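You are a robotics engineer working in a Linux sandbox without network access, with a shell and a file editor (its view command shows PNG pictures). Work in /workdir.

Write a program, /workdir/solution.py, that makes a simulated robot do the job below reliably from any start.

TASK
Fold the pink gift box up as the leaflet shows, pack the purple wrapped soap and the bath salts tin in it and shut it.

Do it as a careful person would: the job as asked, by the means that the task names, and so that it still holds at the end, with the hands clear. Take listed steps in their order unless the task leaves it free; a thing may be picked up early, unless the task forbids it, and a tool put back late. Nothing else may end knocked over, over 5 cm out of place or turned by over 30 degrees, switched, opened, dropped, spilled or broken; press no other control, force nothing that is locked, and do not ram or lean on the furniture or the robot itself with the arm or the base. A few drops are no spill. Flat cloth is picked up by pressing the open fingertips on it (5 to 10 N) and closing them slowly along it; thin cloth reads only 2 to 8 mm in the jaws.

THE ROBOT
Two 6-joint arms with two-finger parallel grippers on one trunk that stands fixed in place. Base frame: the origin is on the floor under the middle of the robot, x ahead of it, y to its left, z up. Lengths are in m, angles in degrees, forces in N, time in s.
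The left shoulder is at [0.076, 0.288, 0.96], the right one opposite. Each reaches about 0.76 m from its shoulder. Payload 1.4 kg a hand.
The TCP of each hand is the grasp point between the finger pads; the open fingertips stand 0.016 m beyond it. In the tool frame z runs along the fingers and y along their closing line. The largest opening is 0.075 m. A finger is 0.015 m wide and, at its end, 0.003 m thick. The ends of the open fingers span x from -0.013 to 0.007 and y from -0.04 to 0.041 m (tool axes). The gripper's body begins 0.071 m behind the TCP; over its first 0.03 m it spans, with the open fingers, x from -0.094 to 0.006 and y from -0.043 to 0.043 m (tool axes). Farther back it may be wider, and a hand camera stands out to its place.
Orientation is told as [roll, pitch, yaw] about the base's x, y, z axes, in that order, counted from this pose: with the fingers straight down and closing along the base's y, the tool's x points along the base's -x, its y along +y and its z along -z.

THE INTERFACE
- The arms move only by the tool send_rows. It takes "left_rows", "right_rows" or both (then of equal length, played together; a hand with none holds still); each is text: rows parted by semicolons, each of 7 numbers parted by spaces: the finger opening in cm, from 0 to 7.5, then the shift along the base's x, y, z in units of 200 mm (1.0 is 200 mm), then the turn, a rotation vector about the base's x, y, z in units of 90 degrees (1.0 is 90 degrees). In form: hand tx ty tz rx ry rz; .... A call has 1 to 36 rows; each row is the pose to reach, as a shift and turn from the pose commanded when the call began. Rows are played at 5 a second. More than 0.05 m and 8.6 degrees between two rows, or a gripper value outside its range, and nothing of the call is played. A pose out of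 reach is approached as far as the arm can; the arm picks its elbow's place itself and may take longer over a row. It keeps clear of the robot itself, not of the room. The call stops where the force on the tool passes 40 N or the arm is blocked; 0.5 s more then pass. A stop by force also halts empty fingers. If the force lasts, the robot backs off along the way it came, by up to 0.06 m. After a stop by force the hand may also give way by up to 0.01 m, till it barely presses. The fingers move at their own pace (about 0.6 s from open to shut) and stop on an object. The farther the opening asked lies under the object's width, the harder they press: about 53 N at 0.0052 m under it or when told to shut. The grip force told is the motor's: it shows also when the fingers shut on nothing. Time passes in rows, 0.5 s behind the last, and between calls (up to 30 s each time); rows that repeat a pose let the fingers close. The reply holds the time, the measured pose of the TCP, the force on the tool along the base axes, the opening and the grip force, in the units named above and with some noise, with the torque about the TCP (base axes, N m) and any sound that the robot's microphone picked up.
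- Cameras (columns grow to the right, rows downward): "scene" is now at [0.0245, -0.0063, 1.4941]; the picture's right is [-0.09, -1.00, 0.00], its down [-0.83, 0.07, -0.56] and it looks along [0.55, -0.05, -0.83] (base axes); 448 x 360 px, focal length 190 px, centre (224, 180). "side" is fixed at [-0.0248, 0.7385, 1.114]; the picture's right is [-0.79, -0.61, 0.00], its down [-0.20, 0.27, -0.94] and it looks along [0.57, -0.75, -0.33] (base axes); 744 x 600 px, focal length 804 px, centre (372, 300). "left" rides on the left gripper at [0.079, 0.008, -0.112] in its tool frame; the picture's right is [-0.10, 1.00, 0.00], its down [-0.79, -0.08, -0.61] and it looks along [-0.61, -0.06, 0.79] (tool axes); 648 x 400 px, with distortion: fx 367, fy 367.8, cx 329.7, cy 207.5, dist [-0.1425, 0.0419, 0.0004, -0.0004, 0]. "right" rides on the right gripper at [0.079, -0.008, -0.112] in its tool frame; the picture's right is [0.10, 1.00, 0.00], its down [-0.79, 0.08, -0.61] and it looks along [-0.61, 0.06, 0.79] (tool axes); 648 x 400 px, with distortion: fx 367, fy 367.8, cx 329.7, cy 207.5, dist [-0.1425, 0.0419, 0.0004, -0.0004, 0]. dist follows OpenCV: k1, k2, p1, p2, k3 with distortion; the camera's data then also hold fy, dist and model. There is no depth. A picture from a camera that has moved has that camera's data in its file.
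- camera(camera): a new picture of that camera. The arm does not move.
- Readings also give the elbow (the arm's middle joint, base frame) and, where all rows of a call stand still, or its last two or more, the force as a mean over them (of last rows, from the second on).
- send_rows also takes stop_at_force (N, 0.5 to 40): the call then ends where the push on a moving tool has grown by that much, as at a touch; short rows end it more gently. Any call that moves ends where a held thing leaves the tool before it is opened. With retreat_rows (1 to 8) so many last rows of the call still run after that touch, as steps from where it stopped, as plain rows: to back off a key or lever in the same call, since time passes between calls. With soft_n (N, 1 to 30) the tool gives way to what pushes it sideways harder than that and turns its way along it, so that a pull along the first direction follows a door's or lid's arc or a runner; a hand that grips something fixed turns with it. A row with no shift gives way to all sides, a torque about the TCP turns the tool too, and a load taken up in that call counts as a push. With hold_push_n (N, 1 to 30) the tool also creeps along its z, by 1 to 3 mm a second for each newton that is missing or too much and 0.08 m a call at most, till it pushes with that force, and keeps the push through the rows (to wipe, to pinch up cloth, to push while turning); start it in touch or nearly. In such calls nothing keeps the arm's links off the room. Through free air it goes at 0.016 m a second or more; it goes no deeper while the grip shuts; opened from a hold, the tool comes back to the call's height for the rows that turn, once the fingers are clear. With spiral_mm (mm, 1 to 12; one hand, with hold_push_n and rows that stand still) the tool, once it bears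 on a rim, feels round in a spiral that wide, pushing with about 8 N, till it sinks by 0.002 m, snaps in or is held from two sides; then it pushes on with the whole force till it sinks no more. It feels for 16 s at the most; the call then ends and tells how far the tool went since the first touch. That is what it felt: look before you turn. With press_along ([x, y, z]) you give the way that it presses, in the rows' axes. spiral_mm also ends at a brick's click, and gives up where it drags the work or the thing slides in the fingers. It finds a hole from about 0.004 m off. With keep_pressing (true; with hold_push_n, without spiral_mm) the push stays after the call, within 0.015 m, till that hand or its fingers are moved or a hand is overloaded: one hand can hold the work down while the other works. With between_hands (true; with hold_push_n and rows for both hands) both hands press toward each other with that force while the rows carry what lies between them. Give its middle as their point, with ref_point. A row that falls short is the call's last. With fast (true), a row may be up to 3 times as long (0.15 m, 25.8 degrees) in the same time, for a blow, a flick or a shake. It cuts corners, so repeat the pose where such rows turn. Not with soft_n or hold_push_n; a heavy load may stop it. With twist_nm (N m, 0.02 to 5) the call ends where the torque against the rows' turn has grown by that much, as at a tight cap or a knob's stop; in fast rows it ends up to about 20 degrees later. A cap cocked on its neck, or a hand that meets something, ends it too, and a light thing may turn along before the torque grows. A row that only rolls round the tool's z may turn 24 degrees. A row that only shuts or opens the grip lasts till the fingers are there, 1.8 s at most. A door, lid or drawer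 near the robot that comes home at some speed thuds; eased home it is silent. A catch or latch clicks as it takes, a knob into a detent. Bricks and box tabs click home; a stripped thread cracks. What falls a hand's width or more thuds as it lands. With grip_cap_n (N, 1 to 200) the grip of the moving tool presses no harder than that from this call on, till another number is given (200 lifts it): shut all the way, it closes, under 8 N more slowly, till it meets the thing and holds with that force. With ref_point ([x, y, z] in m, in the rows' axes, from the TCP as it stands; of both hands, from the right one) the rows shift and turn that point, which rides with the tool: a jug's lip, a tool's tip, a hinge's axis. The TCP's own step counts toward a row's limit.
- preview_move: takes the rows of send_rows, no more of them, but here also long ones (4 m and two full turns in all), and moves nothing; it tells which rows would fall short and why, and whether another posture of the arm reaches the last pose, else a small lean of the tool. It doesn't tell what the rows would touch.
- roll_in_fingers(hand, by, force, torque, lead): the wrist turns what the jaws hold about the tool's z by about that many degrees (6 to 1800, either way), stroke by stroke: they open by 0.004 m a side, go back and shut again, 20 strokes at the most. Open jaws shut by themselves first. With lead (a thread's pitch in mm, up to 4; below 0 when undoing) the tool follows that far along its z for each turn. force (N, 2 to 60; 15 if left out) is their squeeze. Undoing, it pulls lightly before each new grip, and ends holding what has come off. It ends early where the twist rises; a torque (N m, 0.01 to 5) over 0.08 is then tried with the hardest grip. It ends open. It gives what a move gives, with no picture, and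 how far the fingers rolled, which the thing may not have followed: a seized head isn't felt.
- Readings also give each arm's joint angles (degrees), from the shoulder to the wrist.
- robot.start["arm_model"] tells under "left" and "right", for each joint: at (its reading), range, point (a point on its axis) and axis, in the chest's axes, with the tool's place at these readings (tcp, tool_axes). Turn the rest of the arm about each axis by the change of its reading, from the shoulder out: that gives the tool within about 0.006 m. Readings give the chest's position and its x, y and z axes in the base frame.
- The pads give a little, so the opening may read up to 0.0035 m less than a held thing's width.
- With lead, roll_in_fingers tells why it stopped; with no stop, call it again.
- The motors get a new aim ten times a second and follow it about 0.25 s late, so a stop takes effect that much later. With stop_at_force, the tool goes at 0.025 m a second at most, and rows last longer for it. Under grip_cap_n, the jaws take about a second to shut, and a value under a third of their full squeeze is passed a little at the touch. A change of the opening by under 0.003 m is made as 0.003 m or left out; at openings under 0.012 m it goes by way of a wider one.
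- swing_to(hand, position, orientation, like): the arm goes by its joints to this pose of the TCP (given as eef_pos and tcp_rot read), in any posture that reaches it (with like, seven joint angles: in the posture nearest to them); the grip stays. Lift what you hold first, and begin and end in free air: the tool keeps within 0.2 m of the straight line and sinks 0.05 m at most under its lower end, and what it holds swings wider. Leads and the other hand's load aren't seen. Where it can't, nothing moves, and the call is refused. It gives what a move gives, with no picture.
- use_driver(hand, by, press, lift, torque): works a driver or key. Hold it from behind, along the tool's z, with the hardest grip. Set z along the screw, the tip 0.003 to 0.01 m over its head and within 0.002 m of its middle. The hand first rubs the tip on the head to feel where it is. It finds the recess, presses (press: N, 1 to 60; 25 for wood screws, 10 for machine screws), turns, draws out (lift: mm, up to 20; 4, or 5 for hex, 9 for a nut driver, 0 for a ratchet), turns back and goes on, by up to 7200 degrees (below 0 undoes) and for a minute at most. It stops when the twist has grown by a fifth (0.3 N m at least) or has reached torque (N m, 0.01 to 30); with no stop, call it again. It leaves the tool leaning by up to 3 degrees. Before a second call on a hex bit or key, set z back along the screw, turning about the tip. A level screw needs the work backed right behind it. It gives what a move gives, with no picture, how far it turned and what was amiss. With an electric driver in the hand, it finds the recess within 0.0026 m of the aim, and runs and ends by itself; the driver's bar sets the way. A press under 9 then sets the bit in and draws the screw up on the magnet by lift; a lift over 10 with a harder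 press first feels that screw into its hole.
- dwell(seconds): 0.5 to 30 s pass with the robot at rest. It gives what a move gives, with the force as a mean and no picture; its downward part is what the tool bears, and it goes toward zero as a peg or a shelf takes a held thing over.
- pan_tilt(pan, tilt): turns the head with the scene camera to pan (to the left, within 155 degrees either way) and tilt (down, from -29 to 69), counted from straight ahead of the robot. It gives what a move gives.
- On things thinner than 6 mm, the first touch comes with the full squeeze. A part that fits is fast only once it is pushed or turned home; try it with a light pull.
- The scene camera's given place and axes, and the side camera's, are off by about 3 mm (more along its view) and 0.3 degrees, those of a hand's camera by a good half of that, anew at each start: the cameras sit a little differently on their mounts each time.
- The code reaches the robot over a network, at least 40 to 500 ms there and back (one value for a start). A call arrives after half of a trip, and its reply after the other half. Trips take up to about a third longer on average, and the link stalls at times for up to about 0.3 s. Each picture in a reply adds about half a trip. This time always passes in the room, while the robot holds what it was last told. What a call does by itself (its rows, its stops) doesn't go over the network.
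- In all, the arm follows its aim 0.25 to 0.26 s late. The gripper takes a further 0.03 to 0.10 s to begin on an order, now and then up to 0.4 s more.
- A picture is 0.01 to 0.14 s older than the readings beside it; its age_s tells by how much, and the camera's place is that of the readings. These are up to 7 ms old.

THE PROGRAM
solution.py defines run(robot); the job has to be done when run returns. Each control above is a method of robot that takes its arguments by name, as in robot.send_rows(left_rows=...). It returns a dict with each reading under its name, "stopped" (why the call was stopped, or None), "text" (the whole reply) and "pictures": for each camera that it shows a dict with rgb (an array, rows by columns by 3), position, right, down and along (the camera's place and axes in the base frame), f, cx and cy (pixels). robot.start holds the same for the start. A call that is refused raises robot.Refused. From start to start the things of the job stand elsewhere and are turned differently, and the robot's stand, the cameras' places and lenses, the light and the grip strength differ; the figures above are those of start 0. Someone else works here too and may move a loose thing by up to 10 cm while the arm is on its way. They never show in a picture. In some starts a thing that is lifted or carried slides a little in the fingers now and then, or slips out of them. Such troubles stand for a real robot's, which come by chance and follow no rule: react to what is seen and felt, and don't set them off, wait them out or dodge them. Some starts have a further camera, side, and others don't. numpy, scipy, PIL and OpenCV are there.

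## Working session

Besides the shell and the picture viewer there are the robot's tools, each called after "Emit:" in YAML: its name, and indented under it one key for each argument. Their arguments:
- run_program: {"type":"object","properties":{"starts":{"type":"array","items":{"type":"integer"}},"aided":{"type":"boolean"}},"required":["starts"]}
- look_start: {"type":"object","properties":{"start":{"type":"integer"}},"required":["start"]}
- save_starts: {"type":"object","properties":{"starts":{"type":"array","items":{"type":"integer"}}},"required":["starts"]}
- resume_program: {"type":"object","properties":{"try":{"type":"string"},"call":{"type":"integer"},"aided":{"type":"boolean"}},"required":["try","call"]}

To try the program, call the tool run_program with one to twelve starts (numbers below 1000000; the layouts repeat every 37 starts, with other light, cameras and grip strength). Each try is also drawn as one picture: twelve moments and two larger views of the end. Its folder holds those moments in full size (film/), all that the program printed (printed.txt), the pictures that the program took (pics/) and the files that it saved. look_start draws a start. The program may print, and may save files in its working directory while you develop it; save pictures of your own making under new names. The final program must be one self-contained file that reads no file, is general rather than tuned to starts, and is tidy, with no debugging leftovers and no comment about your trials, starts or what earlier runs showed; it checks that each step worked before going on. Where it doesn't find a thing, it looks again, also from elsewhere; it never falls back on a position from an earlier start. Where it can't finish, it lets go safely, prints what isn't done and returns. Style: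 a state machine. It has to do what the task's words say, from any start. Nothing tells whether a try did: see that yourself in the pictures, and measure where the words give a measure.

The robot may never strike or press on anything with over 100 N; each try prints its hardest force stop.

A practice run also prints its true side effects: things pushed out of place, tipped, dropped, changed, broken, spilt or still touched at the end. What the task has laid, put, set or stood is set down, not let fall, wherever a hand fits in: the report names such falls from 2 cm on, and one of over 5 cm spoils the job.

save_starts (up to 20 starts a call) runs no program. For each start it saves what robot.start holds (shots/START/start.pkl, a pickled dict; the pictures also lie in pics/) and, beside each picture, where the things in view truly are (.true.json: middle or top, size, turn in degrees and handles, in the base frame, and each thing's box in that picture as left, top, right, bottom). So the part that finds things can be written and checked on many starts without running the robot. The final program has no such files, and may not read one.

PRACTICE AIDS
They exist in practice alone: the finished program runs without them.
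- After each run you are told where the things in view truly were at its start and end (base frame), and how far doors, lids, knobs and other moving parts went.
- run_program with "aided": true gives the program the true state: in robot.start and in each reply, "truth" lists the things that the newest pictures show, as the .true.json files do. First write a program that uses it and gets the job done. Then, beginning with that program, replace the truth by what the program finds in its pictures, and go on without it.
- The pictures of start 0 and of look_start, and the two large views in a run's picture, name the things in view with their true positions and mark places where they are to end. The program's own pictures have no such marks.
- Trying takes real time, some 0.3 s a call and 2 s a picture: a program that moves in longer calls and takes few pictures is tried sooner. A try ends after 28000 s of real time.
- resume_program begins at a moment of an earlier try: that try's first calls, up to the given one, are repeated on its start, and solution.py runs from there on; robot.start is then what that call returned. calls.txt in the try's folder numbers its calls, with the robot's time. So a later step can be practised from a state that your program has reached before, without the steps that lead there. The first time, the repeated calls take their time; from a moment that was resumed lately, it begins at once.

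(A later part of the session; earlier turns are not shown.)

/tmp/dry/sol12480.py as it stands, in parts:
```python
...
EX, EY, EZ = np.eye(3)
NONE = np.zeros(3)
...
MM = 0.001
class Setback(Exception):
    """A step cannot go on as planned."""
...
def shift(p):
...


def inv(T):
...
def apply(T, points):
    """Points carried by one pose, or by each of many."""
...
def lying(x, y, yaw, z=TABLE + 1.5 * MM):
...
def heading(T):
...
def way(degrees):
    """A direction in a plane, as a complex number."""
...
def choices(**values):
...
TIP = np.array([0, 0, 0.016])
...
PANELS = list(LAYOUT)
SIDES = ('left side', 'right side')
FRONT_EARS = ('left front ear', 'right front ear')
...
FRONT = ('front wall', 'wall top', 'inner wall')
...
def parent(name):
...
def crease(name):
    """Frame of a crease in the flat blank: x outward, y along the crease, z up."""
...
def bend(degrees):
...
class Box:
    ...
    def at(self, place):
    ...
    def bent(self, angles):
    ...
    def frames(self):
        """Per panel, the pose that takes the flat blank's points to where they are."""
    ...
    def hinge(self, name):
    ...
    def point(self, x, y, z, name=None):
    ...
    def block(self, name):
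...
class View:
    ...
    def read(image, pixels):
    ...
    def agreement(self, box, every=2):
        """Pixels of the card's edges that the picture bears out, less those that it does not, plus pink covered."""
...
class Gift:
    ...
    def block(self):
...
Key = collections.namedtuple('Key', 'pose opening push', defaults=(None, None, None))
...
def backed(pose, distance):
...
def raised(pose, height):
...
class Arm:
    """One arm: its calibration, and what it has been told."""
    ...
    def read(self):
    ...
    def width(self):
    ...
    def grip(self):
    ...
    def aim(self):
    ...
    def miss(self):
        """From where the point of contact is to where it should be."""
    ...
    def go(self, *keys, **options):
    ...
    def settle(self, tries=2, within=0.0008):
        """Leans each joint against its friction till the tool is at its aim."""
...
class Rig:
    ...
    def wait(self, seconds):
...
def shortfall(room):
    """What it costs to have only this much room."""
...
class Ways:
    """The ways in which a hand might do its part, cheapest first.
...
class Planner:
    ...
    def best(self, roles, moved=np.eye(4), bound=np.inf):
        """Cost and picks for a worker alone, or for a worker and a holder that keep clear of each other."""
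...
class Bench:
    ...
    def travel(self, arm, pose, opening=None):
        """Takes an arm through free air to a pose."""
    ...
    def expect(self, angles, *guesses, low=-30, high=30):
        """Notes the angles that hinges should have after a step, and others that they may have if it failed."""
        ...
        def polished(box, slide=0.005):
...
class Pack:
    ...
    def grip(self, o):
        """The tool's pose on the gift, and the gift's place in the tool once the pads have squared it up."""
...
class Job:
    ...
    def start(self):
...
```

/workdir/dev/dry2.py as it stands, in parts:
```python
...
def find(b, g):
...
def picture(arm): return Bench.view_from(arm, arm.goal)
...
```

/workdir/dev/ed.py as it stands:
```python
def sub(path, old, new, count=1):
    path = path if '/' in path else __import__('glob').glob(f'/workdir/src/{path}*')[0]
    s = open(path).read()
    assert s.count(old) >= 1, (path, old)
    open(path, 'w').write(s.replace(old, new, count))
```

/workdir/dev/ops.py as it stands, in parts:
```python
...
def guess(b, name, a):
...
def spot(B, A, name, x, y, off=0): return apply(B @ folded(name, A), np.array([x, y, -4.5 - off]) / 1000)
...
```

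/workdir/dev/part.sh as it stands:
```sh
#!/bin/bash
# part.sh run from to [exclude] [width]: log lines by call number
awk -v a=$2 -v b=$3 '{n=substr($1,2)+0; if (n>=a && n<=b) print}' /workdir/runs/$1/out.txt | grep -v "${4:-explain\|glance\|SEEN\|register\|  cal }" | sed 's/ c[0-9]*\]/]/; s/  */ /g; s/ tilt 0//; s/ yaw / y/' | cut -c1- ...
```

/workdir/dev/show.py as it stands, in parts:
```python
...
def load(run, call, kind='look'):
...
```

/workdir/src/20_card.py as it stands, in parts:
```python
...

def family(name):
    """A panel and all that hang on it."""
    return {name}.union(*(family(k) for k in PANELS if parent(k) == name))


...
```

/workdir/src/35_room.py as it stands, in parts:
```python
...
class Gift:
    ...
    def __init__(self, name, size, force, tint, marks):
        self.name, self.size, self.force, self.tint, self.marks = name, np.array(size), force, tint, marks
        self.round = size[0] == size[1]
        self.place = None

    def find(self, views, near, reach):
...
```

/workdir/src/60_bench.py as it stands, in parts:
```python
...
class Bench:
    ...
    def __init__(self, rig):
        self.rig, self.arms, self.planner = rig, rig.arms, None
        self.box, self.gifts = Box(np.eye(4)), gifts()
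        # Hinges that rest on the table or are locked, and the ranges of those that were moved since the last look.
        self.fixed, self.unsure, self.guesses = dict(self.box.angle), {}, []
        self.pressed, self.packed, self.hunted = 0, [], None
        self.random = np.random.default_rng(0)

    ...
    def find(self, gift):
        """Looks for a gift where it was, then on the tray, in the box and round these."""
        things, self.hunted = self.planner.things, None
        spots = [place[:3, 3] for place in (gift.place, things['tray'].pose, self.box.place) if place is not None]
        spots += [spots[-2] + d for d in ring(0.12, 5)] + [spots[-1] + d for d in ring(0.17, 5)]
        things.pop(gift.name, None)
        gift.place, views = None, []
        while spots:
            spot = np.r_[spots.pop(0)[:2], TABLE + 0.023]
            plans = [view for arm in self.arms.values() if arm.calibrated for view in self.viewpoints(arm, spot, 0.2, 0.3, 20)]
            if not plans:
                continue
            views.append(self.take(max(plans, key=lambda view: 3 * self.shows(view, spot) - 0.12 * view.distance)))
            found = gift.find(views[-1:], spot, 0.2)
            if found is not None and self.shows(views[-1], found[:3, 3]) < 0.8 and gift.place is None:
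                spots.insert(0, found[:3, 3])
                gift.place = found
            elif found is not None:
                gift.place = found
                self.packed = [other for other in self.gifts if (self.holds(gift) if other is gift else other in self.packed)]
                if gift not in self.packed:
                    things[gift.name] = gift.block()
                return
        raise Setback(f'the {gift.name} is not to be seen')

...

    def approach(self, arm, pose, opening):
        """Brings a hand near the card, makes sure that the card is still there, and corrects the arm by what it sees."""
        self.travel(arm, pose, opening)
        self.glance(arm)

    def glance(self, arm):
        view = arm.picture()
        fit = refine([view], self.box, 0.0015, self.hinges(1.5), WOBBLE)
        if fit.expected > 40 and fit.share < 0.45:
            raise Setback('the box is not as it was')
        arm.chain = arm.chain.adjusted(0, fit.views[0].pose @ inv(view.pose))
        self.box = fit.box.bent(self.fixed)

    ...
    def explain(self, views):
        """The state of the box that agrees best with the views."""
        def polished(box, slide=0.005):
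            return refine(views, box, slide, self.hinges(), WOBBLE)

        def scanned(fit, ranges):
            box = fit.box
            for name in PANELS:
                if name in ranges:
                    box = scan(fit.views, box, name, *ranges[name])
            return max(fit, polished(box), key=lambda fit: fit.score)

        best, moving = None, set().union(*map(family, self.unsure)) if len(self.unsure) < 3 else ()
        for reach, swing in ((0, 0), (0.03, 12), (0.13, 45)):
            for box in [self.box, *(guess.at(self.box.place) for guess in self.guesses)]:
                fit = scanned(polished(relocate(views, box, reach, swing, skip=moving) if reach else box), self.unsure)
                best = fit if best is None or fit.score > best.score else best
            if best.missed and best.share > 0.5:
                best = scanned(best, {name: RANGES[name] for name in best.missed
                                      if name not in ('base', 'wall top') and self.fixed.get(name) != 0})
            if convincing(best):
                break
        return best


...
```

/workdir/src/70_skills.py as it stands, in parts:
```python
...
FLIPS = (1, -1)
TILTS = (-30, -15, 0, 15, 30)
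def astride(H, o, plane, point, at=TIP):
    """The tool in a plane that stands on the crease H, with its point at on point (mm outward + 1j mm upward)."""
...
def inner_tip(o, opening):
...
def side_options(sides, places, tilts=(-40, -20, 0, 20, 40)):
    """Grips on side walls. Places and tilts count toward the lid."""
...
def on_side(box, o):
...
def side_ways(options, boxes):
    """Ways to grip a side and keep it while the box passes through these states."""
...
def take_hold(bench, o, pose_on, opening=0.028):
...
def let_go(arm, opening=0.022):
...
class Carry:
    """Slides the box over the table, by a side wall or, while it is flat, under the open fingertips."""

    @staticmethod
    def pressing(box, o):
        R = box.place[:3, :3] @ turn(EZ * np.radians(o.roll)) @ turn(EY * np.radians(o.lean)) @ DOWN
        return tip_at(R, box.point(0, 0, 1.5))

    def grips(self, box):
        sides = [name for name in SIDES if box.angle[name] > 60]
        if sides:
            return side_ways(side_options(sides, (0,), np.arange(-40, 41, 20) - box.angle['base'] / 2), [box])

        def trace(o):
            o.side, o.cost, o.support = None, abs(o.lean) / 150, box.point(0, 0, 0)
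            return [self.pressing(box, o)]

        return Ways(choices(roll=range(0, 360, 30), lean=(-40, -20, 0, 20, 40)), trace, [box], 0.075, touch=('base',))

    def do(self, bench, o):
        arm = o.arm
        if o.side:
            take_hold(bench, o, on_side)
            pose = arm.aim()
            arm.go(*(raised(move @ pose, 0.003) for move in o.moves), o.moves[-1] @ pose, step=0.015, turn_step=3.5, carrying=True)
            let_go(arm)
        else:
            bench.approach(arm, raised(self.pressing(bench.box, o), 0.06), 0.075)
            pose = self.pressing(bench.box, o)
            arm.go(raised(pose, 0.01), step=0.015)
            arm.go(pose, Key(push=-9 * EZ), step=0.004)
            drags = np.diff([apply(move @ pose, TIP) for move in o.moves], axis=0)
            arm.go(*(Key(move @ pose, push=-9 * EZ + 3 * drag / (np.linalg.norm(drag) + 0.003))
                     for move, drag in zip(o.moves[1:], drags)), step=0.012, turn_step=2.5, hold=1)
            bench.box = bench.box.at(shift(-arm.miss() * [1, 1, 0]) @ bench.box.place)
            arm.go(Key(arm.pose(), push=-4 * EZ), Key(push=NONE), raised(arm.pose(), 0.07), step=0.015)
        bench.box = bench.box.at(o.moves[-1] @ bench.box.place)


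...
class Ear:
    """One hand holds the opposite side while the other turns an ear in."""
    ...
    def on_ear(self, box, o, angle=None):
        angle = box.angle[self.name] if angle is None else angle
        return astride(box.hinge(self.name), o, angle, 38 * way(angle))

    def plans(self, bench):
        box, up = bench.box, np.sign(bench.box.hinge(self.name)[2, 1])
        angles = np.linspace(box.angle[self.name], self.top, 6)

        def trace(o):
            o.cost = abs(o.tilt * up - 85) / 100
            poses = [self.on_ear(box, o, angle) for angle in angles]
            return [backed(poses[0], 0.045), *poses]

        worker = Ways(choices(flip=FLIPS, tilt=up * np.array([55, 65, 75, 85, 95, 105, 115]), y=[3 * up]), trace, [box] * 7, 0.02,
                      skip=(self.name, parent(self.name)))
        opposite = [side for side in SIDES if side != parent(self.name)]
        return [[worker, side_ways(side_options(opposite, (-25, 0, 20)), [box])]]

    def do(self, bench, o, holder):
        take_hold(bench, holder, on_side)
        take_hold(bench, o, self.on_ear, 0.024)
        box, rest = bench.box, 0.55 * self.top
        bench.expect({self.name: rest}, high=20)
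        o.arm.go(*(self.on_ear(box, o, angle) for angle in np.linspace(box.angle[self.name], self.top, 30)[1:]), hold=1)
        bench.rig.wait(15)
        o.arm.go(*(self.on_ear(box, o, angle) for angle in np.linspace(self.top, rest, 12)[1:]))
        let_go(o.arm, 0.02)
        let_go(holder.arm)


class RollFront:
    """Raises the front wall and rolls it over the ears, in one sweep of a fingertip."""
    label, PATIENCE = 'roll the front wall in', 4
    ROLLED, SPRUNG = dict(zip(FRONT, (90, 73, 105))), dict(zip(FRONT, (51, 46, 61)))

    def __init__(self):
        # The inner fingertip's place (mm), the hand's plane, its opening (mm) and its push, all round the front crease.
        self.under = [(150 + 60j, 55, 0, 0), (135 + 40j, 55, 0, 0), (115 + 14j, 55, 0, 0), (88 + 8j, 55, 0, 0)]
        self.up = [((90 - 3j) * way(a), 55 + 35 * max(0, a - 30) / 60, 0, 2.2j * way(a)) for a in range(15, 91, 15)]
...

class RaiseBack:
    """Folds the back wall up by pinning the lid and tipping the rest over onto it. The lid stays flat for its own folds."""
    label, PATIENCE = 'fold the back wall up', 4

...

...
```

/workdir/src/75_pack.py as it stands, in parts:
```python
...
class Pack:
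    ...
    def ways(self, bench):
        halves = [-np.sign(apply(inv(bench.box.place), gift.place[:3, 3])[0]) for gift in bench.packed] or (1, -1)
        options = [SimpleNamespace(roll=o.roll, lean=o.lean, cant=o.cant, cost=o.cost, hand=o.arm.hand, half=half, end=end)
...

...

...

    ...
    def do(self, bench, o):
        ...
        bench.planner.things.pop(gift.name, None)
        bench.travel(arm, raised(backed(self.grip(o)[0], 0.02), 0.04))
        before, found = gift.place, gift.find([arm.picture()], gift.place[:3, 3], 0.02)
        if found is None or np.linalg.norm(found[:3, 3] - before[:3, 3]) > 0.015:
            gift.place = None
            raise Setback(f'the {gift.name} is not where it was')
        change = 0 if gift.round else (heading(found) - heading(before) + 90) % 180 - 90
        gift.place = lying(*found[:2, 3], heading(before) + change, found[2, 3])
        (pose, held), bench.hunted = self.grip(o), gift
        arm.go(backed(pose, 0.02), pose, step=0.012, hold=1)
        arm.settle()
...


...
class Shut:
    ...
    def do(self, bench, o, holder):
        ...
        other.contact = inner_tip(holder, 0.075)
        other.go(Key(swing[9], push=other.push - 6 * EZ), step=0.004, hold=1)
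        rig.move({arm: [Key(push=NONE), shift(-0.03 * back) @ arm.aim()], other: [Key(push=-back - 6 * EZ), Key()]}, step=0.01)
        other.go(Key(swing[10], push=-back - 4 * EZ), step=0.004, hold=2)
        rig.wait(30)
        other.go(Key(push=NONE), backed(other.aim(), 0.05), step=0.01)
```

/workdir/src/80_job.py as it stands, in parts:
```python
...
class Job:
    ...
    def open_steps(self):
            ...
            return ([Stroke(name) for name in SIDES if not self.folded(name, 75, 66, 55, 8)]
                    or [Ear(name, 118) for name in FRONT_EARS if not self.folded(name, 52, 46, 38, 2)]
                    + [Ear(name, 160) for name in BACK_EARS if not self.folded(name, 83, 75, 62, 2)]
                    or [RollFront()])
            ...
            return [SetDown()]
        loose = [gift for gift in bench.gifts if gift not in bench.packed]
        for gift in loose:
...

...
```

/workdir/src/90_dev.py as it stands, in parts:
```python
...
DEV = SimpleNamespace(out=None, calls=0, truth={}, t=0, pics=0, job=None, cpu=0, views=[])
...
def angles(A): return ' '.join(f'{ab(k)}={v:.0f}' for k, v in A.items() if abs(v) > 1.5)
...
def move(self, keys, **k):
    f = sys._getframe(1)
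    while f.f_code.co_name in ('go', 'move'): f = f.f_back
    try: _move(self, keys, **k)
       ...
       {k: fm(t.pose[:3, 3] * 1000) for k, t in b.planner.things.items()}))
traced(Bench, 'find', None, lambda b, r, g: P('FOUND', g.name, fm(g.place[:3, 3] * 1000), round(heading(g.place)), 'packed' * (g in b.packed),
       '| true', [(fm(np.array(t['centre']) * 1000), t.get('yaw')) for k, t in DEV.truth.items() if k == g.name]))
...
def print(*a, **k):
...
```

```bash
cd /workdir; python3 - <<'EOF'
import cv2, numpy as np, glob
fs = [sorted(glob.glob(f'runs/089_start11/my_0{n}_*.jpg')) for n in ('471','473','488','496')]
print(fs)
ims=[cv2.imread(f[0]) for f in fs if f]
cv2.imwrite('view/a.png', np.vstack([np.hstack(ims[:2]), np.hstack(ims[2:4])]))
EOF
dev/part.sh 089_start11 483 490 "explain" 150;  dev/part.sh 089_start11 521 608 "explain\|sett\|SEEN" 130
```

```text
[['runs/089_start11/my_0471_right.jpg'], ['runs/089_start11/my_0473_right.jpg'], ['runs/089_start11/my_0488_left.jpg'], ['runs/089_start11/my_0496_right.jpg']]
[483 t1353] SEEN 484,149,721 y148.7 fw=90 wt=86 iw=93 bw=43 lid=-4 flap=53 rs=89 rfe=90 rbe=87 rw=96 ls=89 lfe=90 lbe=90 lw=99
[483 t1353] TRUE 492,148,721 y149.0 fw=90 wt=94 iw=86 bw=40 flap=52 rs=90 rfe=90 rbe=87 rw=96 ls=90 lfe=90 lbe=90 lw=98
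[483 t1353] == WORK pack the bath salts tin left roll=0 lean=-38 cant=0 cost=0.64 hand=left half=-1 end=180
[485 t1358] glance n 81/92 share 0.88 score 4339 missed [] view [-0.2 -1.3 -1.1 0.1 0.4 -0.2] box 0,1
[488 t1368] PRINT Setback: the bath salts tin is not where it was
[489 t1370] rele:196 l miss -2,-1,0 w75 F -3,4,0 
[490 t1372] rele:198 l miss -1,0,2 w75 F 0,1,-2 
[521 t1445] TRUE 375,111,722 y-166.0 fw=90 wt=94 iw=86 bw=39 flap=52 rs=90 rfe=90 rbe=87 rw=96 ls=90 lfe=90 lbe=90 lw=98
[521 t1445] == WORK pack the purple wrapped soap right roll=0 lean=-12 cant=6 cost=1.75 hand=right half=1 end=-90
[525 t1463] glance n 52/59 share 0.88 score 2926 missed [] view [ 1.9 0.2 0.9 0.1 -0.3 -0.2] box -1,0
[529 t1474] do:943 r miss -1,0,-1 w68 F -1,0,3 
[532 t1479] do:945 r miss 0,-1,0 w53 F 6,1,-1 
[533 t1481] do:949 r miss 2,0,5 w53 F 6,2,-2 
[536 t1499] do:953 r miss 3,1,-1 w53 F 1,1,3 375,111,721
[537 t1500] do:954 r miss 3,1,2 w52 p 0,0,-2 F 0,0,3 
[538 t1502] do:956 r miss 2,1,2 w62 F 1,0,1 
[539 t1504] do:957 r miss 1,1,1 w62 F -1,-1,-2 
[543 t1513] TRUE 375,111,721 y-166.0 fw=90 wt=94 iw=86 bw=39 flap=52 rs=90 rfe=90 rbe=87 rw=96 ls=90 lfe=90 lbe=90 lw=98
[545 t1515] FOUND purple wrapped soap 335,99,743 -78 packed | true [('346,101,733', -76.0)]
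[545 t1515] == WORK pack the bath salts tin right roll=100 lean=-38 cant=0 cost=1.21 hand=right half=-1.00 end=180
[548 t1526] glance n 79/89 share 0.89 score 4081 missed [] view [ 0.2 -1.3 0.2 -0.3 0. -0.3] box 0,1
[552 t1538] do:943 r miss 0,-1,1 w68 F 0,0,1 
[555 t1542] do:945 r miss 0,-2,0 w54 F 0,-1,1 
[556 t1544] do:949 r miss 3,-1,2 w54 F 0,0,-1 
[560 t1563] do:953 r miss 4,3,4 w53 F 1,0,0 
[561 t1564] do:954 r miss 4,3,5 w53 p 0,0,-2 F -1,-1,3 
[562 t1566] do:956 r miss 4,2,4 w66 F 0,0,0 
[563 t1568] do:957 r miss 0,1,2 w66 F 0,0,-2 
[565 t1570] TRUE 375,111,721 y-166.0 fw=90 wt=94 iw=86 bw=39 flap=52 rs=90 rfe=90 rbe=87 rw=96 ls=90 lfe=90 lbe=90 lw=98
[567 t1573] FOUND bath salts tin 403,112,744 0 packed | true [('414,113,733', 160.0)]
[567 t1573] == WORK shut the lid left cost=0.18 | right flip=1 tilt=0 y=0 cost=0.04
[569 t1579] glance n 64/79 share 0.81 score 2569 missed [] view [-0.1 0.4 0.5 0. -0.1 -0.1] box 0,0
[571 t1587] glance n 10/21 share 0.48 score 1476 missed [] view [-0. 0.1 0.4 0.1 -0.3 0. ] box 0,0
[572 t1589] do:47 l miss 2,0,1 w0 F 1,1,3 375,110,721
[573 t1590] do:49 r miss 1,1,2 w75 F 3,-1,-1 
[575 t1599] do:51 r miss 0,-3,-1 w75 p 0,0,-2 F -2,-2,2 bw=90 lid=60 rbe=90
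[576 t1602] do:52 l miss -1,1,1 w0 F 2,1,-1 
[577 t1603] serv:476 l miss -1,1,2 w0 p 0,-1,-1 F 0,2,1 bw=89 lid=64 flap=65
[577 t1603] serv:476 r miss 0,-5,0 w75 p 0,1,-2 F -2,-2,2 
[578 t1604] serv:476 l miss 0,1,3 w0 p 0,-1,-1 F -1,1,2 bw=88 lid=65
[578 t1604] serv:476 r miss 0,-5,1 w75 p 0,1,-1 F 1,1,2 
[579 t1605] serv:476 l miss 0,1,3 w0 p 0,-1,0 F 0,1,1 
[579 t1605] serv:476 r miss 0,-4,1 w75 p 0,0,-1 F 1,0,2 
[580 t1606] serv:476 l miss 0,2,0 w0 p 0,-2,1 F -2,0,2 375,109,721 bw=85 lid=70 flap=70 rbe=89
[580 t1606] serv:476 r miss 1,-4,1 w75 p 0,1,-1 F 0,-1,2 
[581 t1607] serv:476 l miss 0,3,0 w0 p 0,-2,1 F 0,1,2 
[581 t1607] serv:476 r miss 1,-4,1 w75 p 0,0,-1 F -2,-2,1 
[582 t1608] serv:476 l miss 0,3,0 w0 p 1,-2,1 F -2,2,2 
[582 t1608] serv:476 r miss 1,-4,1 w75 p 0,0,0 F 2,2,1 
[583 t1609] serv:476 l miss 0,3,-2 w0 p 1,-3,1 F -2,4,2 flap=86 lbe=89
[583 t1609] serv:476 r miss 1,-4,1 w75 p 0,1,0 F 2,0,1 
[584 t1610] serv:476 l miss -1,3,-1 w0 p 1,-3,1 F 1,3,2 376,109,721
[584 t1610] serv:476 r miss 1,-4,1 w75 p 0,0,0 F -4,-3,1 
[585 t1611] serv:476 l miss -1,2,-1 w0 p 1,-2,0 F -2,2,2 376,108,721 lid=71 flap=84
[585 t1611] serv:476 r miss 1,-2,1 w75 p 0,0,1 F -3,-2,0 
[586 t1612] serv:476 l miss 0,2,-2 w0 p 1,-4,1 F -3,6,2 lid=70 flap=102
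[586 t1612] serv:476 r miss 1,-3,1 w75 p 0,1,1 F 2,-2,2 
[587 t1612] serv:476 l miss -2,2,-1 w0 p 1,-4,1 F -2,4,1 376,107,721 flap=103
[587 t1612] serv:476 r miss 1,-2,1 w75 p 0,1,1 F 0,-2,0 
[588 t1613] serv:476 l miss -2,2,-1 w0 p 1,-3,0 F -2,4,2 
[588 t1613] serv:476 r miss 1,-2,0 w75 p 0,1,2 F -4,-4,0 
[589 t1615] serv:476 l miss 0,4,-2 w0 p 1,-3,1 F -1,2,1 377,107,721 lid=71 flap=104
[589 t1615] serv:476 r miss -1,-1,-6 w75 p 0,1,2 F -5,-6,1 
[590 t1616] serv:476 l miss 0,3,-1 w0 p 1,-2,0 F -1,2,1 bw=86 lid=72
[590 t1616] serv:476 r miss -1,-1,-6 w75 p 0,1,0 F -4,-5,2 
[591 t1617] serv:476 l miss -1,2,0 w0 p 1,-2,0 F 0,1,1 bw=85 lid=74 flap=103
[591 t1617] serv:476 r miss -1,-1,-3 w75 p 0,1,-2 F 0,-1,2 
[592 t1618] do:60 r miss 1,7,17 w75 p 0,1,-8 F -3,-2,4 377,103,721 bw=88 lid=95 flap=84 rbe=90 lbe=90 lw=97
[593 t1620] do:61 l miss 2,1,3 w0 F 2,0,-1 
[593 t1620] do:61 r miss 1,6,16 w75 p 0,1,-6 F -2,-2,4 
[594 t1622] do:62 r miss 1,5,5 w75 p 0,1,-4 F -2,-3,6 bw=89 lid=94 flap=86
[596 t1654] do:64 r miss 0,0,3 w75 F 3,2,-1 bw=88 lid=95 flap=85
[601 t1669] TRUE 377,103,721 y-166.0 fw=90 wt=94 iw=86 bw=88 lid=95 flap=85 rs=90 rfe=90 rbe=90 rw=96 ls=90 lfe=90 lbe=90 lw=97
[601 t1669] == finish
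[606 t1709] TRUE 377,103,721 y-166.0 fw=90 wt=94 iw=86 bw=88 lid=95 flap=85 rs=90 rfe=90 rbe=90 rw=96 ls=90 lfe=90 lbe=90 lw=97
[607 t1714] PRINT The box is folded, packed and shut.
[607 t1714] END 377,103,721 y-166.0 fw=90 wt=94 iw=86 bw=88 lid=95 flap=85 rs=90 rfe=90 rbe=90 rw=96 ls=90 lfe=90 lbe=90 lw=97 {'f
```

View /workdir/view/a.png

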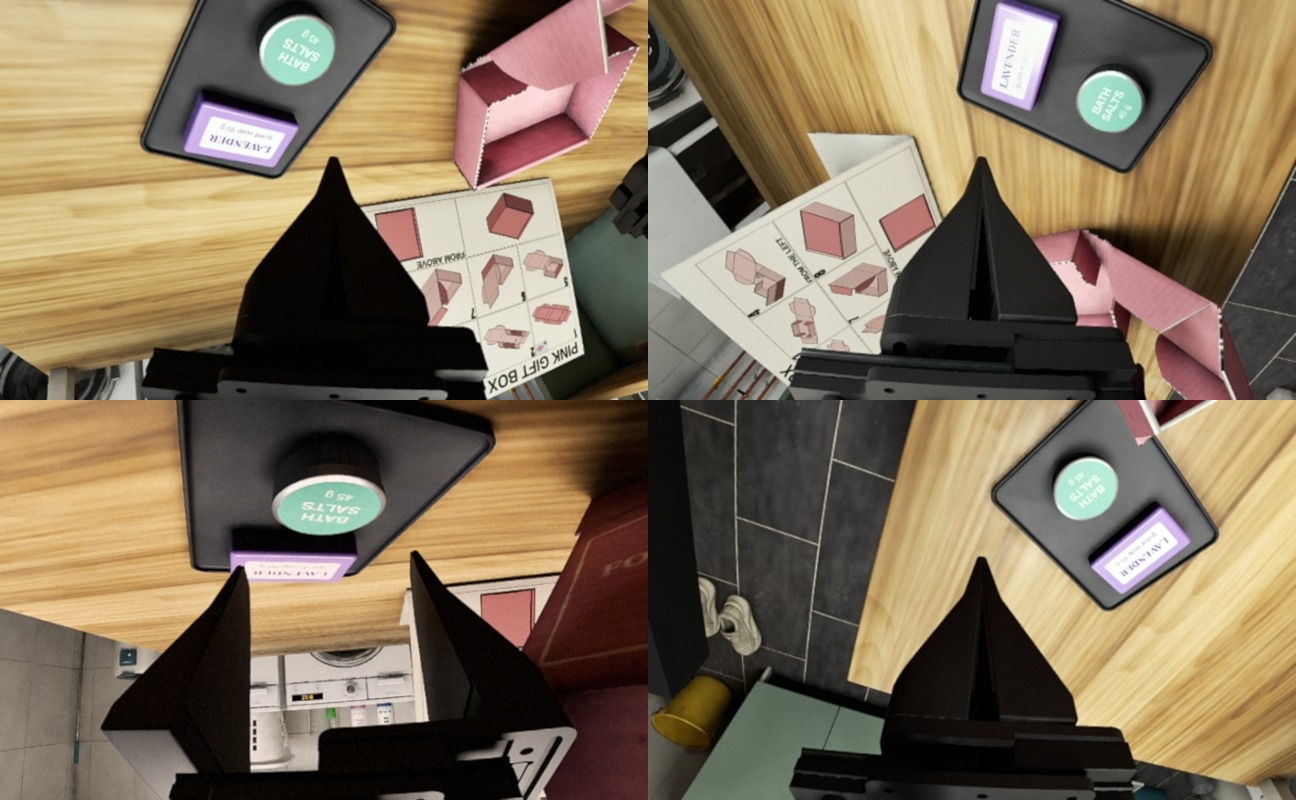

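```bash
cd /workdir; python3 - <<'EOF'
exec(open('/workdir/dev/ed.py').read())
s = open('src/70_skills.py').read()
a, b = s.index('class RollFront:'), s.index('class RaiseBack:')
s = s[:a] + '''def drag_down(arm):
    """Lets the pads slide down the doubled front wall, so that they take its tabs into their slots."""
    arm.go(Key(opening=0.0), hold=6, grip_cap_n=22)
    arm.go(Key(push=-26 * EZ), hold=2)
    arm.go(Key(arm.pose(), push=NONE))


class RollFront:
    """Raises the front wall and rolls it over the ears, in one sweep of a fingertip.

    A step is the inner fingertip's place (mm), the hand's plane, its opening (mm) and its push, all round the front crease.
    """
    label, PATIENCE = 'roll the front wall in', 5
    ROLLED = dict(zip(FRONT, (90, 76, 103)))
    SPRUNG = [dict(zip(FRONT, (wall, curl, curl))) for wall in (25, 47, 68) for curl in (5, 28, 52, 85)]
    SQUEEZE = (-10 + 10j, 90, 7, -4j)

    @staticmethod
    def curled(box):
        return box.angle['wall top'] + box.angle['inner wall'] > 70

    @staticmethod
    def over(curl):
        reach, opening = (np.interp(curl, (0, 45, 105, 120, 150), values) for values in ((36, 36, 36, 37, 44), (0, 55, 55, 52, 37)))
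        return 51.1j + 6.7 * way(90 + curl / 2) + (reach - 3j) * way(90 + curl), 90, opening, 5j * way(90 + curl)

    @staticmethod
    def cupping(wall, off=0, back=0):
        """The outer fingertip is behind a curled wall, and the inner one on the curl."""
        plane = max(45, wall - 12)
        outer = (np.interp(wall - plane, (3, 12), (44, 37)) - (3 + off) * 1j) * way(wall) + back * way(plane)
        return outer + (48 + off) * way(plane + 90), plane, 45 + off, 2.5j * way(wall) * (not off)

    def steps(self, box):
        """The steps that get behind the wall, those that raise it most of the way, and those that bring its top over."""
        wall = box.angle['front wall']
        if self.curled(box):
            return ([self.cupping(wall, 6, back) for back in (50, 20, 0)], [self.cupping(a) for a in np.linspace(wall, 78, 5)],
                    [self.cupping(a) for a in (84, 91)])
        up = [((90 - 3j) * way(a), 55 + 35 * max(0, a - 30) / 60, 0, 2.2j * way(a)) for a in range(15, 91, 15)]
        return ([(point, 55, 0, 0) for point in (150 + 60j, 135 + 40j, 115 + 14j, 88 + 8j)], up[:5],
                up[5:] + [self.over(curl) for curl in range(15, 91, 15)])

    @staticmethod
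    def key(H, o, point, plane, opening, push):
        pose = astride(H, o, plane, point, inner_tip(o, (opening + 3) * MM))
        return Key(pose, opening * MM, H[:3, :3] @ [np.real(push), 0, np.imag(push)])

    def plans(self, bench):
        box, (under, up, over) = bench.box, self.steps(bench.box)
        sweep = [under[0], under[-1], up[2], over[0], self.over(60), self.over(105), self.SQUEEZE]

        def trace(o):
            o.cost = abs(o.tilt) / 60 + abs(o.y) / 150
            return [self.key(box.hinge('front wall'), o, *step).pose for step in sweep]

        worker = Ways(choices(flip=FLIPS, tilt=TILTS, y=(-30, -15, 0, 15, 30)), trace, [box] * len(sweep), 0.045,
                      skip=(*FRONT, *FRONT_EARS, 'base'))
        holds = side_options(SIDES, (0, 10, 20))
        for o in holds:
            o.cost += max(72 - box.angle[opposite(o.side)], 0) / 8 * (box.angle[opposite(o.side)] < box.angle[o.side])
        upright = box.bent({**dict.fromkeys(SIDES + FRONT_EARS, 89), 'front wall': 90, 'wall top': 90, 'inner wall': 0})
        return [[worker, side_ways(holds, [box, box.bent({'base': 10}), upright])]]

    def do(self, bench, o, holder):
        """The held side leans out, so that the rising wall gets under its ear, and is then stood up for the roll."""
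        def place():
            moved = other.pose() @ inv(other.aim()) @ offset @ box.place
            return lying(*moved[:2, 3], heading(moved))

        def keys(*steps):
            return [self.key(box.at(place()).hinge('front wall'), o, *step) for step in steps]

        arm, other, curled = o.arm, holder.arm, self.curled(bench.box)
        take_hold(bench, holder, on_side)
        bench.box = bench.box.bent({holder.side: 85 if curled else 73})
        other.go(Key(on_side(bench.box, holder), push=-2 * EZ), step=0.005)
        bench.approach(arm, *self.key(bench.box.hinge('front wall'), o, *self.steps(bench.box)[0][0])[:2])
        box, level, offset = bench.box, other.aim(), other.aim() @ inv(other.pose())
        under, up, over = self.steps(box)
        bench.expect({**self.ROLLED, **dict.fromkeys(FRONT_EARS + SIDES, 88)},
                     *({**dict.fromkeys(FRONT_EARS + SIDES, 77), **front} for front in self.SPRUNG),
                     {name: box.angle[name] for name in FRONT + FRONT_EARS + SIDES}, low=-10, high=10)
        under = keys(*under[1:])
        if box.angle['front wall'] < 20:
            other.go(box.bent({'base': 10}).frames['base'] @ inv(box.frames['base']) @ level, turn_step=3, hold=1)
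        arm.go(*under, step=0.012)
        other.go(level, Key(push=-10 * EZ), turn_step=3)
        arm.go(*keys(*up), step=0.008)
        other.go(on_side(box.bent({holder.side: 89}), holder) @ inv(on_side(box, holder)) @ level, turn_step=3)
        arm.go(*keys(*over), step=0.008, hold=1)
        for curl in (105, 120, 135, 150):
            for down in (5, 5, 8, 12, 16, 20):
                arm.go(*keys((*self.over(curl)[:3], -1j * down)), step=0.008, hold=1)
                if arm.miss()[2] > -0.005:
                    break
                arm.go(*keys((*self.over(curl - 25)[:3], -2j)), step=0.008)
        for down in (4, 8, 12):
            arm.go(*keys((*self.SQUEEZE[:3], -1j * down)), step=0.004)
            arm.go(Key(opening=0.0, push=NONE), hold=4)
            if arm.width() < 0.012:
                drag_down(arm)
                break
            arm.go(*keys(self.over(150)), step=0.008)
        let_go(arm, 0.03)
        bench.box = bench.box.at(place())
        let_go(other)


class LockFront:
    """Presses on the rolled wall till its tabs are home. While they have not clicked, it is squeezed first."""
    label, PATIENCE = 'click the front wall home', 5

    @staticmethod
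    def pose(box, o, point):
        return astride(box.hinge('front wall'), o, 90, point)

    def plans(self, bench):
        def trace(o):
            o.cost, o.support = abs(o.tilt) / 50, bench.box.point(0, -67, 0)
            return [self.pose(bench.box, o, -4 + height * 1j) for height in (90, 55, 12)]

        return [[Ways(choices(flip=FLIPS, tilt=TILTS, y=[0]), trace, [bench.box] * 3, 0.03, skip=FRONT + FRONT_EARS)]]

    def do(self, bench, o):
        def pose(point):
            return self.pose(bench.box, o, point)

        arm, across = o.arm, bench.box.place[:3, 1]
        bench.approach(arm, pose(-4 + 90j), 0.036)
        bench.expect(dict.fromkeys(FRONT, 90), RollFront.ROLLED, *RollFront.SPRUNG, low=-20, high=20)
        if bench.rig.clicks < 2:
            arm.go(pose(-4 + 60j), pose(-3.4 + 14j), step=0.012, hold=1)
            arm.settle()
            drag_down(arm)
            bench.box = bench.box.at(shift((apply(arm.pose(), TIP) - bench.box.point(0, -68.1, 0)) @ across * across) @ bench.box.place)
            arm.go(Key(opening=0.024), hold=2)
        arm.go(pose(-4 + 70j), Key(opening=0.0), hold=3, step=0.015, grip_cap_n=200)
        arm.go(pose(-5 + 57j), step=0.005, hold=1)
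        arm.settle()
        arm.go(pose(-5 + 53j), step=0.003)
        for force in (10, 20):
            arm.go(Key(push=-force * EZ), hold=2)
        arm.go(Key(push=NONE), pose(-5 + 100j))
        bench.pressed += 1


''' + s[b:]
open('src/70_skills.py', 'w').write(s)
sub('20', '''def family(name):''', '''def opposite(side):
    return SIDES[1 - SIDES.index(side)]


def family(name):''')
sub('70', '''        opposite = [side for side in SIDES if side != parent(self.name)]
        return [[worker, side_ways(side_options(opposite, (-25, 0, 20)), [box])]]''', '''        return [[worker, side_ways(side_options([opposite(parent(self.name))], (-25, 0, 20)), [box])]]''')
sub('70', "o, angle, 38 * way(angle))", "o, angle, 44 * way(angle))")
sub('70', '''            o.cost = abs(o.tilt * up - 85) / 100
            poses = [self.on_ear(box, o, angle) for angle in angles]
''', '''            poses = [self.on_ear(box, o, angle) for angle in angles]
            # The finger that ends between the ear and the side needs room there, and more if its broad half is toward the crease.
            broad = poses[0][:3, 0] @ (box.hinge(self.name) @ bend(angles[0]))[:3, 0] > 0
            from_crease = 44 + 26 / np.tan(np.radians(o.tilt * up)) - (15 if broad else 6.5)
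            o.cost = abs(o.tilt * up - 85) / 100 + float(shortfall((from_crease * way(self.top).imag - 9) / 3))
''')
sub('80', "Ear(name, 160)", "Ear(name, 156)")
sub('80', "Ear(name, 118)", "Ear(name, 112)")
sub('70', "box, rest = bench.box, 0.55 * self.top", "box, rest = bench.box, 0.56 * self.top")

# guesses are ranked before they are fitted
sub('60', '''        best, moving = None, set().union(*map(family, self.unsure)) if len(self.unsure) < 3 else ()
        for reach, swing in ((0, 0), (0.03, 12), (0.13, 45)):
            for box in [self.box, *(guess.at(self.box.place) for guess in self.guesses)]:
''', '''        best, moving = polished(self.box), set().union(*map(family, self.unsure)) if len(self.unsure) < 3 else ()
        guesses = sorted(self.guesses, key=lambda guess: -sum(view.agreement(guess.at(best.box.place)) for view in best.views))
        for reach, swing in ((0, 0), (0.03, 12), (0.13, 45)):
            for box in [self.box, *(guess.at(self.box.place) for guess in guesses[:3])]:
''')
sub('60', "best = fit if best is None or fit.score > best.score else best", "best = max(best, fit, key=lambda fit: fit.score)")
sub('60', '''            raise Setback('the box is not as it was')''', '''            self.doubt(fit.missed)
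            raise Setback('the box is not as it was')''')
sub('60', '''    def approach(self, arm, pose, opening):''', '''    def doubt(self, names):
        """Has the next look measure anew the hinges that carry these panels, unless they are fixed."""
        carriers = [name for name in PANELS if family(name) & set(names) and name not in self.fixed]
        self.expect({name: self.box.angle[name] for name in carriers})

    def approach(self, arm, pose, opening):''')

# packing
sub('35', "        self.place = None\n", "        # Its place on the table, or where it lies in the box's frame once it is packed.\n        self.place = self.spot = None\n")
sub('75', "halves = [-np.sign(apply(inv(bench.box.place), gift.place[:3, 3])[0]) for gift in bench.packed] or (1, -1)", "halves = [-np.sign(gift.spot[0]) for gift in bench.gifts if gift.spot is not None] or (1, -1)")
sub('60', '''                self.packed = [other for other in self.gifts if (self.holds(gift) if other is gift else other in self.packed)]
                if gift not in self.packed:
                    things[gift.name] = gift.block()
''', '''                if self.holds(gift):
                    gift.spot = apply(inv(self.box.place), found[:3, 3])
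                else:
                    things[gift.name] = gift.block()
''')
sub('60', "gift.place, views = None, []", "gift.place, gift.spot, views = None, None, []")
sub('60', "self.pressed, self.packed, self.hunted = 0, [], None", "self.pressed, self.hunted = 0, None")
sub('80', "loose = [gift for gift in bench.gifts if gift not in bench.packed]", "loose = [gift for gift in bench.gifts if gift.spot is None]")
sub('90', "'packed' * (g in b.packed)", "'packed' * (g.spot is not None)")
sub('75', '''        bench.travel(arm, raised(backed(self.grip(o)[0], 0.02), 0.04))
        before, found = gift.place, gift.find([arm.picture()], gift.place[:3, 3], 0.02)
        if found is None or np.linalg.norm(found[:3, 3] - before[:3, 3]) > 0.015:
            gift.place = None
            raise Setback(f'the {gift.name} is not where it was')
        change = 0 if gift.round else (heading(found) - heading(before) + 90) % 180 - 90
        gift.place = lying(*found[:2, 3], heading(before) + change, found[2, 3])
        (pose, held), bench.hunted = self.grip(o), gift
''', '''        bench.hunted = gift
        self.aim(bench, o)
        pose, held = self.grip(o)
''')
sub('75', '''    def do(self, bench, o):
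        arm, gift = o.arm, self.gift
        bench.approach(arm, raised(self.setting''', '''    def aim(self, bench, o):
        """Hovers over the gift, and follows it till the hand's camera has it where it is expected."""
        gift = self.gift
        for _ in range(3):
            bench.travel(o.arm, raised(backed(self.grip(o)[0], 0.02), 0.04))
            before, found = gift.place, gift.find([o.arm.picture()], gift.place[:3, 3], 0.025)
            change = 0 if gift.round or found is None else (heading(found) - heading(before) + 90) % 180 - 90
            if found is None or abs(change) > 15:
                break
            gift.place = lying(*found[:2, 3], heading(before) + change, found[2, 3])
            if np.linalg.norm(found[:3, 3] - before[:3, 3]) < 0.01:
                return
        raise Setback(f'the {gift.name} is not where it was')

    def do(self, bench, o):
        arm, gift = o.arm, self.gift
        bench.approach(arm, raised(self.setting''')
sub('75', '''        other.go(Key(swing[9], push=other.push - 6 * EZ), step=0.004, hold=1)
        rig.move({arm: [Key(push=NONE), shift(-0.03 * back) @ arm.aim()], other: [Key(push=-back - 6 * EZ), Key()]}, step=0.01)
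        other.go(Key(swing[10], push=-back - 4 * EZ), step=0.004, hold=2)
        rig.wait(30)
''', '''        other.go(Key(swing[9], push=other.push * [1, 1, 0] - 3 * EZ), step=0.004, hold=1)
        self.sink(other)
        rig.move({arm: [Key(push=NONE), shift(-0.03 * back) @ arm.aim()], other: [Key(push=other.push * EZ - back), Key()]}, step=0.01)
        other.go(Key(swing[10], push=-back - 2.5 * EZ), step=0.004, hold=2)
        self.sink(other)
        rig.wait(30)
''')
sub('75', '''    def do(self, bench, o, holder):
        arm, other, rig = o.arm, holder.arm, bench.rig
''', '''    @staticmethod
    def sink(arm):
        """Presses harder, little by little, till the fingertip is down at its aim."""
        while arm.miss()[2] < 0 and arm.push[2] > -9:
            arm.go(Key(push=arm.push - EZ), hold=1)

    def do(self, bench, o, holder):
        arm, other, rig = o.arm, holder.arm, bench.rig
''')
EOF
grep -n "packed" dev/dry2.py src/*.py; sed -n 20,60p dev/dry2.py
```

```text
src/35_room.py:71:        # Its place on the table, or where it lies in the box's frame once it is packed.
src/80_job.py:142:        print('The box is folded, packed and shut.')
src/90_dev.py:86:traced(Bench, 'find', None, lambda b, r, g: P('FOUND', g.name, fm(g.place[:3, 3] * 1000), round(heading(g.place)), 'packed' * (g.spot is not None),
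            for r in rows.split(';'):
                v = np.array(r.split(), float); T = frame(turn(v[4:] * np.pi / 2) @ A[:3, :3], A[:3, 3] + v[1:4] * 0.2); d = gap(T, s.T[h])
                assert np.linalg.norm(d[:3]) <= 0.05 and np.degrees(np.linalg.norm(d[3:])) <= 8.6 and 0 <= v[0] <= 7.5, ('row', h, d, v)
                s.put(h, T); s.st[h + '_grip_width'] = v[0] / 100; s.rows += 1
                if k.get('grip_cap_n') in (15, 40) and isinstance(DEV.job.skill, Pack): s.held = DEV.job.skill.gift.size[1]
                if k.get('grip_cap_n') == 200: s.held = 0
                if k.get('grip_cap_n') == 10 and DEV.job.bench.box.angle[DEV.job.skill.name] < 25: v[0] += 0.7 + (DEV.job.bench.box.angle[DEV.job.skill.name] > 20) * 1.4
                s.st[h + '_grip_width'] = max(s.held, v[0] / 100)
        return s.reply(n * 0.2)
    def swing_to(s, hand, position, orientation, **k): s.put(hand, frame(from_rpy(orientation), position)); return s.reply(2)
    def dwell(s, seconds): return s.reply(seconds)
    def pan_tilt(s, **k): return s.reply()
def survey(b, pan):
    t = L['truth']['pink gift box']; g = [L['truth'].get(x.name) for x in b.gifts]
    tray = L['tray'] if K not in (1, 21) else lying(*(np.array(g[0]['centre'][:2]) + g[1]['centre'][:2]) / 2, g[0]['yaw'] + 90, TABLE)
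    b.planner, b.box = Planner(b.rig, L['table'], L['leaflet'] if K != 26 else L['table'] @ shift((0.38, 0, 0)), tray), b.box.at(lying(*t['centre'][:2], t['yaw']))
def look(b):
    if isinstance(DEV.job.skill, LockFront): b.rig.clicks = 2
    b.box = b.box.bent(b.fixed); b.unsure, b.guesses = {}, []; P('SEEN', est_box(b.box))
    plans = [v for a in b.arms.values() if a.calibrated for v in b.viewpoints(a, b.box.rim.mean(0), count=10)]
    if not plans: P('NO VIEW')
    else: b.take(min(plans, key=lambda v: v.distance))
def calibrate(b, arm): arm.calibrated = arm.chain
def gfind(g, views, near, reach):
    if g.place is not None: return g.place
    if g.name in TRUE: return TRUE[g.name]
    t = L['truth'][g.name]; return lying(*t['centre'][:2], t['yaw'], TABLE + 0.003 + g.size[2])
_find = Bench.find
def find(b, g):
    if g.place is not None: TRUE[g.name] = g.place
    if isinstance(DEV.job.skill, Pull) and b.hunted: TRUE[g.name] = shift(-unit(g.place[:3, 3] * [1, 1, 0]) * 0.05) @ g.place
    _find(b, g)
def picture(arm): return Bench.view_from(arm, arm.goal)
Bench.survey, Bench.look, Bench.calibrate, Bench.glance, Gift.find, Arm.picture, Bench.find = survey, look, calibrate, lambda b, a: None, gfind, picture, find
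NOTE = lambda *a: None
Stroke.felt = lambda s, box, o: (-1.6, o.behind - 0.01 * (DEV.calls % 2))
_print = lambda *a, **k: __builtins__.print(*a, **k) if 'file' in k else None
for K in map(int, [a for a in sys.argv[1:] if a.isdigit()]):
    L = LAY[K]; os.makedirs(f'/tmp/dry/{K}', exist_ok=True); os.chdir(f'/tmp/dry/{K}'); DEV.out = None; DEV.calls = 0; DEV.job = None; TRUE = {}
    f = Fake(pickle.load(open(f'/workdir/shots/{K}/start.pkl', 'rb')))
    if 'prof' in sys.argv:
```

```bash
cd /workdir; for r in 088_start0 089_start3 089_start11 089_start20 089_start22; do echo $r $(ls -l --time-style=+%H:%M runs/$r/my_* | awk '{print $6}' | sort | sed -n '1p;$p') $(ls -l --time-style=+%H:%M runs/$r/out.txt | awk '{print $6}') $(tail -1 runs/$r/out.txt | cut -c1-20); done; export OMP_NUM_THREADS=1 OPENBLAS_NUM_THREADS=1; python3 dev/build.py; timeout 500 python3 dev/dry2.py 22 20 2>&1 | tail -5 | cut -c1-300; grep -h "CRASH" -A8 /tmp/dry/2[02]/out.txt | tail -12
```

```text
088_start0 23:42 23:54 23:54 [590 t1699 c25] END
089_start3 00:00 23:59 00:16 [364 t1143 c116] END
089_start11 00:00 23:59 00:22 [607 t1714 c82] END
089_start20 00:00 23:59 00:28 [663 t2141 c146] END
089_start22 00:00 23:59 00:16 [402 t1201 c81] END
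2424 lines
22 edge 0.26 yaw 29 [397 t1292 c34 carries 7 works 27 ['The box is folded, packed and shut.'] 
20 edge 0.41 yaw 143 [440 t1428 c49 carries 10 works 29 ['The box is folded, packed and shut.'] 
```

```bash
cd /workdir; cat > dev/x6.py <<'EOF'

_go = Arm.go
def go(self, *keys, **k):
    job = DEV.job
    if isinstance(job.skill, RollFront) and job.tries[job.skill.label] == 1 and isinstance(keys[0], Key) and keys[0].opening == 7 * MM and DEV.odd:
        raise Setback('SABOTAGE')
    _go(self, *keys, **k)
Arm.go = go
_run = run
def run(robot):
    t = [t for t in robot.start.get('truth') or [] if t['name'] == 'pink gift box']
    DEV.odd = bool(t) and int(t[0]['centre'][1] * 1000) % 2
    _run(robot)
EOF
sed -i "s/in ('go', 'move')/in ('go', 'move')/" src/90_dev.py; python3 dev/build.py moves=2 time=3000 extra=x6; python3 - <<'EOF'
import pickle
L = pickle.load(open('/workdir/dev/layouts.pkl','rb'))
print({k: int(L[k]['truth']['pink gift box']['centre'][1]*1000)%2 for k in (22,3,15,28,8,21,26,13)})
EOF
```

```text
2437 lines
{22: 0, 3: 1, 15: 0, 28: 1, 8: 0, 21: 1, 26: 1, 13: 0}
```

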